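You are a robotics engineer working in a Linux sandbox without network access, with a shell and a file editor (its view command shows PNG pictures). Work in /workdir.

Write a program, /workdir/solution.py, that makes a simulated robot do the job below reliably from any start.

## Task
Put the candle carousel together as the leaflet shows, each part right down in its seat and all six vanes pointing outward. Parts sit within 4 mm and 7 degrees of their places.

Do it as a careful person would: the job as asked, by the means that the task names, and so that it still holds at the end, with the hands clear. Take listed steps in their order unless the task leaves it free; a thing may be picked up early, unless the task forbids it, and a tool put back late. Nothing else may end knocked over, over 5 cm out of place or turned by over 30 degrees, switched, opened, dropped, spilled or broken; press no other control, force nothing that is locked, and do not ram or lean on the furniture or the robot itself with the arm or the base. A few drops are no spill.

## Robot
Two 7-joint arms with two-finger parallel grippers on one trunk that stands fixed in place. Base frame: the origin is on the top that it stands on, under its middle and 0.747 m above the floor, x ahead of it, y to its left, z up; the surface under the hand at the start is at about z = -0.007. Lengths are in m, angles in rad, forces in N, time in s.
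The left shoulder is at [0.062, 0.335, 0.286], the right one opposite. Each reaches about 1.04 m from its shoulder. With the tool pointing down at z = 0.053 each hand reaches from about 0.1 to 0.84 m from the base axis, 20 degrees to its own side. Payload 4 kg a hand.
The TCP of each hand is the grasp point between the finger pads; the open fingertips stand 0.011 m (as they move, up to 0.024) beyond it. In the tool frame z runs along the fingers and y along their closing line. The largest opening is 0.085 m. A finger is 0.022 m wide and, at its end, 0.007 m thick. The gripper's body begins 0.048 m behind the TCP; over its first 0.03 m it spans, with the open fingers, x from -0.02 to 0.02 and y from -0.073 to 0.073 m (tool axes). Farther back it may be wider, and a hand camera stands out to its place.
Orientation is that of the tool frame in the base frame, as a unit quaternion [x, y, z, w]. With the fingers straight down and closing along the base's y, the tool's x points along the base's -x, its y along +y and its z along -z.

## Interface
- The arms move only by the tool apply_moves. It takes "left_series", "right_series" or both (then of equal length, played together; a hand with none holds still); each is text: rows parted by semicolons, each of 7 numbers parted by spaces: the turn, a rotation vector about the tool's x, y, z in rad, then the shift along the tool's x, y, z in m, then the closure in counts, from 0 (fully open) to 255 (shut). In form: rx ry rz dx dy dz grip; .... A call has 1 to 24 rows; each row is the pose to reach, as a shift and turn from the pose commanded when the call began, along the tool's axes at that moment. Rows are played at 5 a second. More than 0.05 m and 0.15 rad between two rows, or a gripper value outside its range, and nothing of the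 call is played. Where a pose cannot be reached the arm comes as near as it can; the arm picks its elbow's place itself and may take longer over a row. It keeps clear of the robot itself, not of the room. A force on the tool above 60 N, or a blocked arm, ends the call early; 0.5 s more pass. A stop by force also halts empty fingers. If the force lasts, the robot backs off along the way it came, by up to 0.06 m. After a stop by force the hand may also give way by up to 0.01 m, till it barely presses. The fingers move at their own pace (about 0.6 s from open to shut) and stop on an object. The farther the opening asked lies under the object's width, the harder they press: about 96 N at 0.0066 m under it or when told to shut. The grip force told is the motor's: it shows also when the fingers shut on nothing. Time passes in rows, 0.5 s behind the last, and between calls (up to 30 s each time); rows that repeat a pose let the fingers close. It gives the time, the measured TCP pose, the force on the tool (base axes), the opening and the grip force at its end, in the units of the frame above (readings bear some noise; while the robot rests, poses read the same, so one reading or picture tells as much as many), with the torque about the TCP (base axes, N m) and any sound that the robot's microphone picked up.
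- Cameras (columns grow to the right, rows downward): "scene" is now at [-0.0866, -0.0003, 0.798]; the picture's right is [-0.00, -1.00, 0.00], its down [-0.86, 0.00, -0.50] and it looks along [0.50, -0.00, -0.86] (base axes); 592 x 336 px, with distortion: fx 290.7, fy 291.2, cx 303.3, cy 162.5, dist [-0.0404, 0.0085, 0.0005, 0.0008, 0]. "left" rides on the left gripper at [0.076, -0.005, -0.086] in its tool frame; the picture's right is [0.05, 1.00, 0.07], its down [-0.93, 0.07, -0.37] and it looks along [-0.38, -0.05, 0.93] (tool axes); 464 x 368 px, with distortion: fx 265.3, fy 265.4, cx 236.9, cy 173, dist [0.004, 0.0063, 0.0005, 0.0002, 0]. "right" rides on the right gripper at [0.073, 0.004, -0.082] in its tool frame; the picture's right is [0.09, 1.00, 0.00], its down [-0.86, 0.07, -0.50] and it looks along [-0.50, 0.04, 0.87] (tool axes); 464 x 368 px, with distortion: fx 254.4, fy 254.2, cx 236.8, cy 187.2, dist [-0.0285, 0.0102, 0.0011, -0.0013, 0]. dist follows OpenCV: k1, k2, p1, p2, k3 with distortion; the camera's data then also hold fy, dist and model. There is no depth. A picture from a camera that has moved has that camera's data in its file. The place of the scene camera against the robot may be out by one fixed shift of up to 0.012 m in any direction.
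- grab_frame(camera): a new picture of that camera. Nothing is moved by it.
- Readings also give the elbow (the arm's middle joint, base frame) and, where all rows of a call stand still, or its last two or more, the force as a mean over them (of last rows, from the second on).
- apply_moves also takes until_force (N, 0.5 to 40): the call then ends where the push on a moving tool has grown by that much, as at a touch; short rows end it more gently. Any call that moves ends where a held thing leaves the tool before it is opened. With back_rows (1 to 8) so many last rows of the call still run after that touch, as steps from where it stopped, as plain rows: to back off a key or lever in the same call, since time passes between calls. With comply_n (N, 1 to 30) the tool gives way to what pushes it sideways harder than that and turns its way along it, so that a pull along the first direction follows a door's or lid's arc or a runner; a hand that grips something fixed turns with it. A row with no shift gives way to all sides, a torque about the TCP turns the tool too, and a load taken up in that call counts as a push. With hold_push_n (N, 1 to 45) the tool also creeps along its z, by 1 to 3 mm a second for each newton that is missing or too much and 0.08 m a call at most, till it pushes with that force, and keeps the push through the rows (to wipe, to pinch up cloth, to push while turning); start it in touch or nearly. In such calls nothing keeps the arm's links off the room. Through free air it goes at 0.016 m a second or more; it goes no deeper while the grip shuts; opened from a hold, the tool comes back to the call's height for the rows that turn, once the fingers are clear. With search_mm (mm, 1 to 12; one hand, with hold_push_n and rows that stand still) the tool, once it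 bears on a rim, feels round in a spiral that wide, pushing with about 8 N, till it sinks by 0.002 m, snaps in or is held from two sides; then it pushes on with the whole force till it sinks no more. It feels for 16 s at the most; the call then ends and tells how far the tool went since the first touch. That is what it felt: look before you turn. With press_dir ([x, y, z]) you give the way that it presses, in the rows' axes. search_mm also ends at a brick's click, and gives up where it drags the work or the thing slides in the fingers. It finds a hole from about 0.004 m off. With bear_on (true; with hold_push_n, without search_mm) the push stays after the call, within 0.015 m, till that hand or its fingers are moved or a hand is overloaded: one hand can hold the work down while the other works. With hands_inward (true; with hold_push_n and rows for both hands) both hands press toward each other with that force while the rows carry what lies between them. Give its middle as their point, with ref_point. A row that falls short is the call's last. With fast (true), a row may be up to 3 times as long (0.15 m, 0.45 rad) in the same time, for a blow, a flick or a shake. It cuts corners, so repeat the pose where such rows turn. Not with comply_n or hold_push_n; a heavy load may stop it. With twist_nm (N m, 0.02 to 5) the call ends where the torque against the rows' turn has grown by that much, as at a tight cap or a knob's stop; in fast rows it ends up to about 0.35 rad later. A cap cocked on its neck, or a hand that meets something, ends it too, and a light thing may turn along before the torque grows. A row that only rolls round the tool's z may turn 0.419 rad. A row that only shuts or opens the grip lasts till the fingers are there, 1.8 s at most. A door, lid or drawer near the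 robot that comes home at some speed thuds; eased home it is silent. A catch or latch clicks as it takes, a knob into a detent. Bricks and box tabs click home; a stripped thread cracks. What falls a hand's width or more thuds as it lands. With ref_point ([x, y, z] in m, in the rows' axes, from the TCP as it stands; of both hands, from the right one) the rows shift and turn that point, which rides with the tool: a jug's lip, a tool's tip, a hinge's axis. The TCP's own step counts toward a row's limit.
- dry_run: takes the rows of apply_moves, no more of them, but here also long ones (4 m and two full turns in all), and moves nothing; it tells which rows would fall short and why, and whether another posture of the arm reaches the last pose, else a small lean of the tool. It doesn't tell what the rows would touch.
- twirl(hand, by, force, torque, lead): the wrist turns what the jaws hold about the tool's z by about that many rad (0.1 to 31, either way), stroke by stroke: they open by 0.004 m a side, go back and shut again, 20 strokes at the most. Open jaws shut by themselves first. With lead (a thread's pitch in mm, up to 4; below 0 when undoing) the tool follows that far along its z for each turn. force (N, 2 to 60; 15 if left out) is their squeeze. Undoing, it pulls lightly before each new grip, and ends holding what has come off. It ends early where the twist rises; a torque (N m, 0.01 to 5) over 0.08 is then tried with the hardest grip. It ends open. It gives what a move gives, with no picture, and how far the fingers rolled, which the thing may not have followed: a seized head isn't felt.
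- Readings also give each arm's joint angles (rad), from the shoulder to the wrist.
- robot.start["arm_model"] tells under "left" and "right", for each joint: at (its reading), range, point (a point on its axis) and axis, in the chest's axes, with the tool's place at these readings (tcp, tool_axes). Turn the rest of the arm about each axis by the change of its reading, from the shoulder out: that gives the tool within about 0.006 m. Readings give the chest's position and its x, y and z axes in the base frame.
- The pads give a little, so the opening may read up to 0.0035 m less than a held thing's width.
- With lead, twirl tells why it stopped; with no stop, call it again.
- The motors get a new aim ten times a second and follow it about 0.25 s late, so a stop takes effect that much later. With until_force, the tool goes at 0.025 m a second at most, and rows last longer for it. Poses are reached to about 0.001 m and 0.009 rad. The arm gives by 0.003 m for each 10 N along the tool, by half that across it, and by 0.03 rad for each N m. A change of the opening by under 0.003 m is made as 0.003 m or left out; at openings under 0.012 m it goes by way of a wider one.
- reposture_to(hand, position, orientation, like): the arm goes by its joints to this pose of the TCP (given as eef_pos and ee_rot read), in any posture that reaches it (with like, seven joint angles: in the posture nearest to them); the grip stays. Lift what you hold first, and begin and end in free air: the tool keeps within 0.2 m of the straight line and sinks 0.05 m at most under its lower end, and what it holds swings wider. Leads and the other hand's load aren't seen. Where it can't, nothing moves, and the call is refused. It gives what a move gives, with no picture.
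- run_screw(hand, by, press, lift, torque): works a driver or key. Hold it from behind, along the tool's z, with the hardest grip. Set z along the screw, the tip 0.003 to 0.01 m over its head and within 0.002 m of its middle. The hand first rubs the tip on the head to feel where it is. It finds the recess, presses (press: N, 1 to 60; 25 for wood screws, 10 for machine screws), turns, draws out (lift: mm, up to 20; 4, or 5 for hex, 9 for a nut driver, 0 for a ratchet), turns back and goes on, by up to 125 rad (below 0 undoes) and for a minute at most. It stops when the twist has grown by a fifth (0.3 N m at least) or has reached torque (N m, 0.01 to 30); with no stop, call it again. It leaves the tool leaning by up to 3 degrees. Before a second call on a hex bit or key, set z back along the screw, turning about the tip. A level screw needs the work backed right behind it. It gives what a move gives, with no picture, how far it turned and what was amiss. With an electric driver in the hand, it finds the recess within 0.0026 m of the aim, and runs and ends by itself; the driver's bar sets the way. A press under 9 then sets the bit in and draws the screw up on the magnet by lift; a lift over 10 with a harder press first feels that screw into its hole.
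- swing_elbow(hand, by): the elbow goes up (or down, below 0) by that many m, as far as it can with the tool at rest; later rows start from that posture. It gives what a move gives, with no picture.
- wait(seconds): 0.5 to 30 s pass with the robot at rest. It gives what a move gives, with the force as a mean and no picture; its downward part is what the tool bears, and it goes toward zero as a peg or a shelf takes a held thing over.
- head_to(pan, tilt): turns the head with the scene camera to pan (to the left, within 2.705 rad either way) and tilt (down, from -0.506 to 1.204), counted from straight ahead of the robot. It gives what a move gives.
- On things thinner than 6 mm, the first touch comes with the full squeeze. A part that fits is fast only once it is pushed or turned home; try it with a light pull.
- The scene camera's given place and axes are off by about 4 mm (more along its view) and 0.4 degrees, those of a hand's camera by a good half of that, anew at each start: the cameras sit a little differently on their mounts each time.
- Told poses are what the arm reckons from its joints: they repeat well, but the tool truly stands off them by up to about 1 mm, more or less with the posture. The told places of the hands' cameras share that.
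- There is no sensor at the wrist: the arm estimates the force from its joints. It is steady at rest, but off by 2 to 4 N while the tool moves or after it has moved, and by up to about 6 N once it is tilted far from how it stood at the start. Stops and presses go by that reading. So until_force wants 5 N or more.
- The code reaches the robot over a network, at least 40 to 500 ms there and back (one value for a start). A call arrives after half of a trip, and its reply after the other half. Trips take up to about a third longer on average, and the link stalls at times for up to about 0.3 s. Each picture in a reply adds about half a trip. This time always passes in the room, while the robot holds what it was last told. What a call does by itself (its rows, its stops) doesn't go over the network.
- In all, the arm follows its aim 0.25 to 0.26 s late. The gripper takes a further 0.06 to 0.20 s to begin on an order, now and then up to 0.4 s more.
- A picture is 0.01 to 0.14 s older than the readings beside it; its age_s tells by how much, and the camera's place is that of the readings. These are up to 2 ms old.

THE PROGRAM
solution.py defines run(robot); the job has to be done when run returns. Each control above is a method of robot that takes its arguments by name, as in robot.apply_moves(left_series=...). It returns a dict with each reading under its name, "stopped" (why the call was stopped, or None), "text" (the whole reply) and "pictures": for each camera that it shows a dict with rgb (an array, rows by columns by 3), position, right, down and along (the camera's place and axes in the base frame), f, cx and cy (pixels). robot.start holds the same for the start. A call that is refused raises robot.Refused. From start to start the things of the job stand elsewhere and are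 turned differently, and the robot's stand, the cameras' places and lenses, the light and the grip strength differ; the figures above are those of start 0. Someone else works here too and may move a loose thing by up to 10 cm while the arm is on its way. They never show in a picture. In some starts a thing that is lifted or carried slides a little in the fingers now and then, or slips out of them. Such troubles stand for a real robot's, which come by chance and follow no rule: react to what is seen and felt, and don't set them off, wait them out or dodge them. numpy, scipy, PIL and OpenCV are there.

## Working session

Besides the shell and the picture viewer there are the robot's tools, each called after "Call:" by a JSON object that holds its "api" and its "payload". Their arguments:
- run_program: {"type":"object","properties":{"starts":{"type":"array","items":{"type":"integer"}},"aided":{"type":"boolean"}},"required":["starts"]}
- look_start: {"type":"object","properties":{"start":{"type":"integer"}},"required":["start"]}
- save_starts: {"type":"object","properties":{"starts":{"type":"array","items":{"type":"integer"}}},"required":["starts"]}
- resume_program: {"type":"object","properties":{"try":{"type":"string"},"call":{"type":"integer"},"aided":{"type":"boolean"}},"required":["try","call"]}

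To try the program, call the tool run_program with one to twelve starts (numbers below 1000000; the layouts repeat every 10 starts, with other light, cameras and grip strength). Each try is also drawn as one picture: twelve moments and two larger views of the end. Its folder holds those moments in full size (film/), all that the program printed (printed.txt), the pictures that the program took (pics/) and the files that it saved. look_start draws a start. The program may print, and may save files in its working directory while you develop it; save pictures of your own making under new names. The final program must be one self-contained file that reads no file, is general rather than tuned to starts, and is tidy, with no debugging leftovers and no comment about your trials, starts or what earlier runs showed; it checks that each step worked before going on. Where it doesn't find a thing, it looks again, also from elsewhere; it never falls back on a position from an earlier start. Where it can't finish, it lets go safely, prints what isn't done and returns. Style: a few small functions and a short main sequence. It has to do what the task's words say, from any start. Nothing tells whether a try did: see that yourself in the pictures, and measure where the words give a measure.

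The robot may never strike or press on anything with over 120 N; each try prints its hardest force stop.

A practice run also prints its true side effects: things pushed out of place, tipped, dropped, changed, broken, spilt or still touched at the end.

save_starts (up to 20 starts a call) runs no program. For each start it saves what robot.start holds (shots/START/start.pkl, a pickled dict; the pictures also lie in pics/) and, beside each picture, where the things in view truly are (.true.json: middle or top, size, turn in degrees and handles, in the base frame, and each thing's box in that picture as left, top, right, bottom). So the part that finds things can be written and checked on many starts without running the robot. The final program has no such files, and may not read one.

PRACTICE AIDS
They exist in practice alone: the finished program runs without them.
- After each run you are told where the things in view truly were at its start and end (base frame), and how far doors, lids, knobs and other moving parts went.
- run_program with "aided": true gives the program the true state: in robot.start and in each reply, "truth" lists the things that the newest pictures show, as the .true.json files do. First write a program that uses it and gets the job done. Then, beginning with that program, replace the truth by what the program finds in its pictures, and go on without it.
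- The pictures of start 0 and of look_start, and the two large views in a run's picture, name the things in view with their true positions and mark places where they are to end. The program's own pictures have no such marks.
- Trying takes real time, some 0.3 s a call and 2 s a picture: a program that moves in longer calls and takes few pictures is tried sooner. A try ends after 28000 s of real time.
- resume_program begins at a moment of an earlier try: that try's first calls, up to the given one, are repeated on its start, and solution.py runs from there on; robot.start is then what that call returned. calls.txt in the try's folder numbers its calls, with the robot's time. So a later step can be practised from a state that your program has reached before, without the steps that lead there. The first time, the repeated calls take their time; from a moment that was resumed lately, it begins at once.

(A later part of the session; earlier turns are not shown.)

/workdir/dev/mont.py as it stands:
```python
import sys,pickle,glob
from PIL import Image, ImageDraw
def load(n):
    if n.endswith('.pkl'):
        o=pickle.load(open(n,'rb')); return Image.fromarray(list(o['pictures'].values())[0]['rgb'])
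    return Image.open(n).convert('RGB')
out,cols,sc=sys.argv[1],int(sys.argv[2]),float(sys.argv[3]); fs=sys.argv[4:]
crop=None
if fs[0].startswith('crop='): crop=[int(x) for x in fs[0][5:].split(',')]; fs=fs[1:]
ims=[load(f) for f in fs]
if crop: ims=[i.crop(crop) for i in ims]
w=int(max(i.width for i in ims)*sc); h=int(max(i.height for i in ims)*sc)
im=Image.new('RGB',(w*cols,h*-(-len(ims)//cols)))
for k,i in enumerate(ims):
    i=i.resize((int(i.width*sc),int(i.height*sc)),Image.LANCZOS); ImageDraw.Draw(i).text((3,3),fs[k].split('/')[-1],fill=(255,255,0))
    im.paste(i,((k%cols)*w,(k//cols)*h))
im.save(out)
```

Call:
{"api": "run_program", "payload": {"starts": [20,21,22,23,24,25,26,27,28,29], "aided": true}}

```text
start 20: the program ran to its end; ended at 150 s after 60 calls; force stops 0; side effects: none; picture: runs/006_start20/film.png
truly, at the start (base frame, m): carousel base middle [0.391, -0.154, 0.013], turned 137.0 degrees; turntable middle [0.209, -0.06, 0.066], turned 142.0 degrees; toy fir middle [0.165, 0.245, 0.021], turned 160.0 degrees; toy snowman middle [0.337, 0.068, 0.02], turned -177.0 degrees; turned post middle [0.417, 0.069, 0.055], turned 99.0 degrees; turned post middle [0.374, 0.015, 0.055], turned 115.0 degrees; cross beam middle [0.555, -0.102, -0.002], turned 142.0 degrees; small candle middle [0.259, 0.102, 0.025], turned 96.0 degrees; small candle middle [0.361, 0.183, 0.025], turned 116.0 degrees; small candle middle [0.375, 0.125, 0.025], turned 95.0 degrees; small candle middle [0.316, 0.167, 0.025], turned 140.0 degrees; vane hub middle [0.484, -0.326, 0.005], turned -156.0 degrees; vane middle [0.698, -0.294, 0.013], turned -46.0 degrees; vane middle [0.661, -0.33, 0.013], turned -46.0 degrees; vane middle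 [0.623, -0.366, 0.013], turned -46.0 degrees; vane middle [0.586, -0.401, 0.013], turned -46.0 degrees
truly, at the end (base frame, m): carousel base middle [0.391, -0.154, 0.013], turned 137.0 degrees; turntable middle [0.209, -0.06, 0.066], turned 142.0 degrees; toy fir middle [0.165, 0.245, 0.021], turned 160.0 degrees; toy snowman middle [0.337, 0.068, 0.02], turned -177.0 degrees; turned post middle [0.417, 0.069, 0.055], turned 99.0 degrees; turned post middle [0.374, 0.015, 0.055], turned 115.0 degrees; cross beam middle [0.555, -0.102, -0.002], turned 142.0 degrees; small candle middle [0.259, 0.102, 0.025], turned 96.0 degrees; small candle middle [0.361, 0.183, 0.025], turned 116.0 degrees; small candle middle [0.375, 0.125, 0.025], turned 95.0 degrees; small candle middle [0.316, 0.167, 0.025], turned 140.0 degrees; vane hub middle [0.484, -0.326, 0.005], turned -156.0 degrees; vane middle [0.698, -0.294, 0.013], turned -46.0 degrees; vane middle [0.661, -0.33, 0.013], turned -46.0 degrees; vane middle [0.623, -0.366, 0.013], turned -46.0 degrees; vane middle [0.586, -0.401, 0.013], turned -46.0 degrees

start 21: the program ran to its end; ended at 177 s after 72 calls; force stops 0; side effects: none; picture: runs/006_start21/film.png
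truly, at the start (base frame, m): carousel base middle [0.416, -0.053, 0.018], turned 146.0 degrees; turntable middle [0.205, 0.044, 0.073], turned 164.0 degrees; toy fir middle [0.159, 0.152, 0.027], turned -58.0 degrees; toy snowman middle [0.124, -0.099, 0.026], turned 76.0 degrees; turned post middle [0.332, 0.106, 0.062], turned 157.0 degrees; turned post middle [0.41, 0.163, 0.062], turned 121.0 degrees; cross beam middle [0.538, 0.043, 0.003], turned 143.0 degrees; small candle middle [0.363, 0.151, 0.031], turned 129.0 degrees; small candle middle [0.262, 0.178, 0.031], turned 129.0 degrees; small candle middle [0.327, 0.244, 0.031], turned 141.0 degrees; small candle middle [0.304, 0.159, 0.031], turned 167.0 degrees; vane hub middle [0.528, -0.196, 0.01], turned -47.0 degrees; vane middle [0.768, -0.17, 0.019], turned -46.0 degrees; vane middle [0.729, -0.208, 0.019], turned -46.0 degrees; vane middle [0.69, -0.245, 0.019], turned -46.0 degrees; vane middle [0.651, -0.282, 0.019], turned -46.0 degrees
truly, at the end (base frame, m): carousel base middle [0.416, -0.053, 0.018], turned 146.0 degrees; turntable middle [0.205, 0.044, 0.073], turned 164.0 degrees; toy fir middle [0.159, 0.152, 0.027], turned -58.0 degrees; toy snowman middle [0.124, -0.099, 0.026], turned 76.0 degrees; turned post middle [0.332, 0.106, 0.062], turned 157.0 degrees; turned post middle [0.41, 0.163, 0.062], turned 121.0 degrees; cross beam middle [0.538, 0.043, 0.003], turned 143.0 degrees; small candle middle [0.363, 0.151, 0.031], turned 129.0 degrees; small candle middle [0.262, 0.178, 0.031], turned 129.0 degrees; small candle middle [0.327, 0.244, 0.031], turned 141.0 degrees; small candle middle [0.304, 0.159, 0.031], turned 167.0 degrees; vane hub middle [0.528, -0.196, 0.01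], turned -47.0 degrees; vane middle [0.768, -0.17, 0.019], turned -46.0 degrees; vane middle [0.729, -0.208, 0.019], turned -46.0 degrees; vane middle [0.69, -0.245, 0.019], turned -46.0 degrees; vane middle [0.651, -0.282, 0.019], turned -46.0 degrees

start 22: the program ran to its end; ended at 149 s after 60 calls; force stops 0; side effects: none; picture: runs/006_start22/film.png
truly, at the start (base frame, m): carousel base middle [0.389, -0.102, 0.014], turned 127.0 degrees; turntable middle [0.198, 0.04, 0.067], turned 150.0 degrees; toy fir middle [0.217, -0.204, 0.023], turned 32.0 degrees; toy snowman middle [0.191, 0.189, 0.022], turned 158.0 degrees; turned post middle [0.325, 0.063, 0.056], turned 142.0 degrees; turned post middle [0.26, 0.144, 0.056], turned 163.0 degrees; cross beam middle [0.565, 0.002, 0.0], turned 117.0 degrees; small candle middle [0.436, 0.146, 0.027], turned 166.0 degrees; small candle middle [0.365, 0.198, 0.027], turned 107.0 degrees; small candle middle [0.334, 0.13, 0.027], turned 165.0 degrees; small candle middle [0.306, 0.245, 0.027], turned 159.0 degrees; vane hub middle [0.488, -0.244, 0.006], turned 172.0 degrees; vane middle [0.732, -0.362, 0.001], turned 35.0 degrees; vane middle [0.716, -0.2, 0.015], turned -44.0 degrees; vane middle [0.68, -0.237, 0.015], turned -44.0 degrees; vane middle [0.644, -0.274, 0.015], turned -44.0 degrees
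truly, at the end (base frame, m): carousel base middle [0.389, -0.102, 0.014], turned 127.0 degrees; turntable middle [0.198, 0.04, 0.067], turned 150.0 degrees; toy fir middle [0.217, -0.204, 0.023], turned 32.0 degrees; toy snowman middle [0.191, 0.189, 0.022], turned 158.0 degrees; turned post middle [0.325, 0.063, 0.056], turned 142.0 degrees; turned post middle [0.26, 0.144, 0.056], turned 163.0 degrees; cross beam middle [0.565, 0.002, 0.0], turned 117.0 degrees; small candle middle [0.436, 0.146, 0.027], turned 166.0 degrees; small candle middle [0.365, 0.198, 0.027], turned 107.0 degrees; small candle middle [0.334, 0.13, 0.027], turned 165.0 degrees; small candle middle [0.306, 0.245, 0.027], turned 159.0 degrees; vane hub middle [0.488, -0.244, 0.006], turned 172.0 degrees; vane middle [0.732, -0.362, 0.001], turned 35.0 degrees; vane middle [0.716, -0.2, 0.015], turned -44.0 degrees; vane middle [0.68, -0.237, 0.015], turned -44.0 degrees; vane middle [0.644, -0.274, 0.015], turned -44.0 degrees

start 23: the program ran to its end; ended at 171 s after 60 calls; force stops 0; side effects: none; picture: runs/006_start23/film.png
truly, at the start (base frame, m): carousel base middle [0.383, -0.082, 0.019], turned -58.0 degrees; turntable middle [0.096, -0.105, 0.076], turned 62.0 degrees; toy fir middle [0.237, 0.193, 0.028], turned 108.0 degrees; toy snowman middle [0.143, 0.045, 0.027], turned -69.0 degrees; turned post middle [0.414, 0.103, 0.064], turned 171.0 degrees; turned post middle [0.228, 0.066, 0.064], turned 142.0 degrees; cross beam middle [0.573, 0.0, 0.004], turned 138.0 degrees; small candle middle [0.258, 0.131, 0.032], turned 165.0 degrees; small candle middle [0.32, 0.142, 0.032], turned 127.0 degrees; small candle middle [0.33, 0.101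, 0.032], turned 104.0 degrees; small candle middle [0.279, 0.244, 0.032], turned 125.0 degrees; vane hub middle [0.584, -0.161, 0.011], turned -142.0 degrees; vane middle [0.769, -0.173, 0.02], turned -46.0 degrees; vane middle [0.729, -0.211, 0.02], turned -46.0 degrees; vane middle [0.689, -0.249, 0.02], turned -46.0 degrees; vane middle [0.649, -0.288, 0.02], turned -46.0 degrees
truly, at the end (base frame, m): carousel base middle [0.383, -0.082, 0.019], turned -58.0 degrees; turntable middle [0.096, -0.105, 0.076], turned 62.0 degrees; toy fir middle [0.237, 0.193, 0.028], turned 108.0 degrees; toy snowman middle [0.143, 0.045, 0.027], turned -69.0 degrees; turned post middle [0.414, 0.103, 0.064], turned 171.0 degrees; turned post middle [0.228, 0.066, 0.064], turned 142.0 degrees; cross beam middle [0.573, 0.0, 0.004], turned 138.0 degrees; small candle middle [0.258, 0.131, 0.032], turned 165.0 degrees; small candle middle [0.32, 0.142, 0.032], turned 127.0 degrees; small candle middle [0.33, 0.101, 0.032], turned 104.0 degrees; small candle middle [0.279, 0.244, 0.032], turned 125.0 degrees; vane hub middle [0.584, -0.161, 0.011], turned -142.0 degrees; vane middle [0.769, -0.173, 0.02], turned -46.0 degrees; vane middle [0.729, -0.211, 0.02], turned -46.0 degrees; vane middle [0.689, -0.249, 0.02], turned -46.0 degrees; vane middle [0.649, -0.288, 0.02], turned -46.0 degrees

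start 24: the program ran to its end; ended at 149 s after 60 calls; force stops 0; side effects: none; picture: runs/006_start24/film.png
truly, at the start (base frame, m): carousel base middle [0.449, -0.05, 0.013], turned 154.0 degrees; turntable middle [0.155, -0.133, 0.068], turned -155.0 degrees; toy fir middle [0.187, 0.209, 0.022], turned -134.0 degrees; toy snowman middle [0.281, 0.182, 0.02], turned -28.0 degrees; turned post middle [0.332, 0.051, 0.056], turned 113.0 degrees; turned post middle [0.356, 0.101, 0.056], turned 126.0 degrees; cross beam middle [0.527, 0.083, -0.002], turned -36.0 degrees; small candle middle [0.431, 0.192, 0.026], turned 134.0 degrees; small candle middle [0.373, 0.134, 0.026], turned 110.0 degrees; small candle middle [0.314, 0.217, 0.026], turned 176.0 degrees; small candle middle [0.23, 0.202, 0.026], turned 158.0 degrees; vane hub middle [0.661, -0.071, 0.004], turned -1.0 degrees; vane middle [0.874, -0.239, -0.001], turned -76.0 degrees; vane middle [0.735, -0.175, 0.014], turned -39.0 degrees; vane middle [0.701, -0.217, 0.014], turned -39.0 degrees; vane middle [0.667, -0.258, 0.014], turned -39.0 degrees
truly, at the end (base frame, m): carousel base middle [0.449, -0.05, 0.013], turned 154.0 degrees; turntable middle [0.155, -0.133, 0.068], turned -155.0 degrees; toy fir middle [0.187, 0.209, 0.022], turned -134.0 degrees; toy snowman middle [0.281, 0.182, 0.02], turned -28.0 degrees; turned post middle [0.332, 0.051, 0.056], turned 113.0 degrees; turned post middle [0.356, 0.101, 0.056], turned 126.0 degrees; cross beam middle [0.527, 0.083, -0.002], turned -36.0 degrees; small candle middle [0.431, 0.192, 0.026], turned 134.0 degrees; small candle middle [0.373, 0.134, 0.026], turned 110.0 degrees; small candle middle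 [0.314, 0.217, 0.026], turned 176.0 degrees; small candle middle [0.23, 0.202, 0.026], turned 158.0 degrees; vane hub middle [0.661, -0.071, 0.004], turned -1.0 degrees; vane middle [0.874, -0.239, -0.001], turned -76.0 degrees; vane middle [0.735, -0.175, 0.014], turned -39.0 degrees; vane middle [0.701, -0.217, 0.014], turned -39.0 degrees; vane middle [0.667, -0.258, 0.014], turned -39.0 degrees

start 25: the program ran to its end; ended at 144 s after 60 calls; force stops 0; side effects: none; picture: runs/006_start25/film.png
truly, at the start (base frame, m): carousel base middle [0.34, -0.17, 0.013], turned 118.0 degrees; turntable middle [0.137, -0.064, 0.069], turned -52.0 degrees; toy fir middle [0.059, 0.078, 0.022], turned 149.0 degrees; toy snowman middle [0.129, 0.077, 0.021], turned 95.0 degrees; turned post middle [0.288, 0.035, 0.058], turned 159.0 degrees; turned post middle [0.207, 0.071, 0.058], turned 160.0 degrees; cross beam middle [0.432, -0.01, -0.002], turned -37.0 degrees; small candle middle [0.337, 0.062, 0.026], turned 162.0 degrees; small candle middle [0.263, 0.004, 0.026], turned 104.0 degrees; small candle middle [0.265, 0.066, 0.026], turned 173.0 degrees; small candle middle [0.254, 0.155, 0.026], turned 131.0 degrees; vane hub middle [0.598, -0.117, 0.005], turned -99.0 degrees; vane middle [0.766, -0.233, -0.001], turned -20.0 degrees; vane middle [0.663, -0.244, 0.014], turned -40.0 degrees; vane middle [0.628, -0.286, 0.014], turned -40.0 degrees; vane middle [0.593, -0.329, 0.014], turned -40.0 degrees
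truly, at the end (base frame, m): carousel base middle [0.34, -0.17, 0.013], turned 118.0 degrees; turntable middle [0.137, -0.064, 0.069], turned -52.0 degrees; toy fir middle [0.059, 0.078, 0.022], turned 149.0 degrees; toy snowman middle [0.129, 0.077, 0.021], turned 95.0 degrees; turned post middle [0.288, 0.035, 0.058], turned 159.0 degrees; turned post middle [0.207, 0.071, 0.058], turned 160.0 degrees; cross beam middle [0.432, -0.01, -0.002], turned -37.0 degrees; small candle middle [0.337, 0.062, 0.026], turned 162.0 degrees; small candle middle [0.263, 0.004, 0.026], turned 104.0 degrees; small candle middle [0.265, 0.066, 0.026], turned 173.0 degrees; small candle middle [0.254, 0.155, 0.026], turned 131.0 degrees; vane hub middle [0.598, -0.117, 0.005], turned -99.0 degrees; vane middle [0.766, -0.233, -0.001], turned -20.0 degrees; vane middle [0.663, -0.244, 0.014], turned -40.0 degrees; vane middle [0.628, -0.286, 0.014], turned -40.0 degrees; vane middle [0.593, -0.329, 0.014], turned -40.0 degrees

start 26: the program ran to its end; ended at 161 s after 60 calls; force stops 0; side effects: none; picture: runs/006_start26/film.png
truly, at the start (base frame, m): carousel base middle [0.414, -0.212, 0.011], turned -9.0 degrees; turntable middle [0.191, -0.073, 0.065], turned -1.0 degrees; toy fir middle [0.158, 0.077, 0.02], turned 135.0 degrees; toy snowman middle [0.259, 0.079, 0.019], turned 9.0 degrees; turned post middle [0.285, 0.022, 0.054], turned 121.0 degrees; turned post middle [0.212, 0.043, 0.054], turned 168.0 degrees; cross beam middle [0.443, 0.025, -0.004], turned -34.0 degrees; small candle middle [0.399, -0.003, 0.024], turned 161.0 degrees; small candle middle [0.311, 0.073, 0.024], turned 121.0 degrees; small candle middle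 [0.189, 0.132, 0.024], turned 157.0 degrees; small candle middle [0.079, 0.149, 0.024], turned 165.0 degrees; vane hub middle [0.563, -0.074, 0.003], turned -149.0 degrees; vane middle [0.773, -0.219, 0.012], turned -45.0 degrees; vane middle [0.736, -0.257, 0.012], turned -45.0 degrees; vane middle [0.698, -0.294, 0.012], turned -45.0 degrees; vane middle [0.661, -0.332, 0.012], turned -45.0 degrees
truly, at the end (base frame, m): carousel base middle [0.414, -0.212, 0.011], turned -9.0 degrees; turntable middle [0.191, -0.073, 0.065], turned -1.0 degrees; toy fir middle [0.158, 0.077, 0.02], turned 135.0 degrees; toy snowman middle [0.259, 0.079, 0.019], turned 9.0 degrees; turned post middle [0.285, 0.022, 0.054], turned 121.0 degrees; turned post middle [0.212, 0.043, 0.054], turned 168.0 degrees; cross beam middle [0.443, 0.025, -0.004], turned -34.0 degrees; small candle middle [0.399, -0.003, 0.024], turned 161.0 degrees; small candle middle [0.311, 0.073, 0.024], turned 121.0 degrees; small candle middle [0.189, 0.132, 0.024], turned 157.0 degrees; small candle middle [0.079, 0.149, 0.024], turned 165.0 degrees; vane hub middle [0.563, -0.074, 0.003], turned -149.0 degrees; vane middle [0.773, -0.219, 0.012], turned -45.0 degrees; vane middle [0.736, -0.257, 0.012], turned -45.0 degrees; vane middle [0.698, -0.294, 0.012], turned -45.0 degrees; vane middle [0.661, -0.332, 0.012], turned -45.0 degrees

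start 27: the program ran to its end; ended at 144 s after 60 calls; force stops 0; side effects: none; picture: runs/006_start27/film.png
truly, at the start (base frame, m): carousel base middle [0.38, -0.15, 0.014], turned 166.0 degrees; turntable middle [0.14, -0.052, 0.069], turned 156.0 degrees; toy fir middle [0.337, 0.19, 0.023], turned -82.0 degrees; toy snowman middle [0.079, 0.129, 0.022], turned -108.0 degrees; turned post middle [0.259, -0.019, 0.057], turned 139.0 degrees; turned post middle [0.286, 0.048, 0.057], turned 155.0 degrees; cross beam middle [0.467, -0.012, 0.0], turned 140.0 degrees; small candle middle [0.359, 0.079, 0.027], turned 121.0 degrees; small candle middle [0.251, 0.082, 0.027], turned 107.0 degrees; small candle middle [0.149, 0.133, 0.027], turned 110.0 degrees; small candle middle [0.211, 0.159, 0.027], turned 151.0 degrees; vane hub middle [0.624, -0.107, 0.006], turned 154.0 degrees; vane middle [0.723, -0.257, 0.015], turned -42.0 degrees; vane middle [0.687, -0.296, 0.015], turned -42.0 degrees; vane middle [0.652, -0.335, 0.015], turned -42.0 degrees; vane middle [0.616, -0.374, 0.015], turned -42.0 degrees
truly, at the end (base frame, m): carousel base middle [0.38, -0.15, 0.014], turned 166.0 degrees; turntable middle [0.14, -0.052, 0.069], turned 156.0 degrees; toy fir middle [0.337, 0.19, 0.023], turned -82.0 degrees; toy snowman middle [0.079, 0.129, 0.022], turned -108.0 degrees; turned post middle [0.259, -0.019, 0.057], turned 139.0 degrees; turned post middle [0.286, 0.048, 0.057], turned 155.0 degrees; cross beam middle [0.467, -0.012, 0.0], turned 140.0 degrees; small candle middle [0.359, 0.079, 0.027], turned 121.0 degrees; small candle middle [0.251, 0.082, 0.027], turned 107.0 degrees; small candle middle [0.149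, 0.133, 0.027], turned 110.0 degrees; small candle middle [0.211, 0.159, 0.027], turned 151.0 degrees; vane hub middle [0.624, -0.107, 0.006], turned 154.0 degrees; vane middle [0.723, -0.257, 0.015], turned -42.0 degrees; vane middle [0.687, -0.296, 0.015], turned -42.0 degrees; vane middle [0.652, -0.335, 0.015], turned -42.0 degrees; vane middle [0.616, -0.374, 0.015], turned -42.0 degrees

start 28: the program ran to its end; ended at 160 s after 60 calls; force stops 0; side effects: none; picture: runs/006_start28/film.png
truly, at the start (base frame, m): carousel base middle [0.403, -0.11, 0.011], turned 148.0 degrees; turntable middle [0.185, -0.07, 0.068], turned 32.0 degrees; toy fir middle [0.107, 0.252, 0.021], turned 100.0 degrees; toy snowman middle [0.238, 0.11, 0.019], turned -120.0 degrees; turned post middle [0.275, 0.047, 0.056], turned 177.0 degrees; turned post middle [0.187, 0.054, 0.056], turned 153.0 degrees; cross beam middle [0.475, 0.034, -0.004], turned 150.0 degrees; small candle middle [0.341, 0.09, 0.025], turned 120.0 degrees; small candle middle [0.298, 0.126, 0.025], turned 148.0 degrees; small candle middle [0.191, 0.116, 0.025], turned 123.0 degrees; small candle middle [0.24, 0.17, 0.025], turned 112.0 degrees; vane hub middle [0.619, -0.076, 0.003], turned -16.0 degrees; vane middle [0.846, -0.248, -0.003], turned -28.0 degrees; vane middle [0.721, -0.243, 0.012], turned -43.0 degrees; vane middle [0.684, -0.283, 0.012], turned -43.0 degrees; vane middle [0.646, -0.323, 0.012], turned -43.0 degrees
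truly, at the end (base frame, m): carousel base middle [0.403, -0.11, 0.011], turned 148.0 degrees; turntable middle [0.21, -0.115, 0.068], turned 34.0 degrees; toy fir middle [0.107, 0.252, 0.021], turned 100.0 degrees; toy snowman middle [0.238, 0.11, 0.019], turned -120.0 degrees; turned post middle [0.275, 0.047, 0.056], turned 177.0 degrees; turned post middle [0.187, 0.054, 0.056], turned 153.0 degrees; cross beam middle [0.475, 0.034, -0.004], turned 150.0 degrees; small candle middle [0.341, 0.09, 0.025], turned 120.0 degrees; small candle middle [0.298, 0.126, 0.025], turned 148.0 degrees; small candle middle [0.191, 0.116, 0.025], turned 123.0 degrees; small candle middle [0.24, 0.17, 0.025], turned 112.0 degrees; vane hub middle [0.619, -0.076, 0.003], turned -16.0 degrees; vane middle [0.846, -0.248, -0.003], turned -28.0 degrees; vane middle [0.721, -0.243, 0.012], turned -43.0 degrees; vane middle [0.684, -0.283, 0.012], turned -43.0 degrees; vane middle [0.646, -0.323, 0.012], turned -43.0 degrees

start 29: the program ran to its end; ended at 152 s after 60 calls; force stops 0; side effects: none; picture: runs/006_start29/film.png
truly, at the start (base frame, m): carousel base middle [0.429, -0.122, 0.015], turned 156.0 degrees; turntable middle [0.126, -0.087, 0.07], turned 105.0 degrees; toy fir middle [0.392, 0.073, 0.024], turned 45.0 degrees; toy snowman middle [0.427, 0.164, 0.022], turned 35.0 degrees; turned post middle [0.441, 0.1, 0.058], turned 134.0 degrees; turned post middle [0.22, 0.027, 0.058], turned 113.0 degrees; cross beam middle [0.55, 0.02, 0.0], turned 132.0 degrees; small candle middle [0.473, 0.147, 0.028], turned 134.0 degrees; small candle middle [0.29, 0.055, 0.028], turned 130.0 degrees; small candle middle [0.367, 0.213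, 0.028], turned 162.0 degrees; small candle middle [0.319, 0.229, 0.028], turned 96.0 degrees; vane hub middle [0.652, -0.087, 0.006], turned -142.0 degrees; vane middle [0.768, -0.213, 0.016], turned -49.0 degrees; vane middle [0.727, -0.248, 0.015], turned -49.0 degrees; vane middle [0.686, -0.283, 0.016], turned -49.0 degrees; vane middle [0.645, -0.318, 0.015], turned -49.0 degrees
truly, at the end (base frame, m): carousel base middle [0.429, -0.122, 0.015], turned 156.0 degrees; turntable middle [0.126, -0.087, 0.07], turned 105.0 degrees; toy fir middle [0.392, 0.073, 0.024], turned 45.0 degrees; toy snowman middle [0.427, 0.164, 0.022], turned 35.0 degrees; turned post middle [0.441, 0.1, 0.058], turned 134.0 degrees; turned post middle [0.22, 0.027, 0.058], turned 113.0 degrees; cross beam middle [0.55, 0.02, 0.0], turned 132.0 degrees; small candle middle [0.473, 0.147, 0.028], turned 134.0 degrees; small candle middle [0.29, 0.055, 0.028], turned 130.0 degrees; small candle middle [0.367, 0.213, 0.028], turned 162.0 degrees; small candle middle [0.319, 0.229, 0.028], turned 96.0 degrees; vane hub middle [0.652, -0.087, 0.006], turned -142.0 degrees; vane middle [0.768, -0.213, 0.016], turned -49.0 degrees; vane middle [0.727, -0.248, 0.015], turned -49.0 degrees; vane middle [0.686, -0.283, 0.016], turned -49.0 degrees; vane middle [0.645, -0.318, 0.015], turned -49.0 degrees
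```

```bash
cd /workdir
grep -h REFU runs/006*/printed.txt | sort | uniq -c; python3 dev/mont.py v/a.png 4 1 runs/006_start2?/leaf.pkl runs/006_start21/hand[01].pkl;  python3 dev/mont.py v/b.png 6 0.65 runs/006_start2[34568]/survey?.pkl
```

```text
(no output)
```

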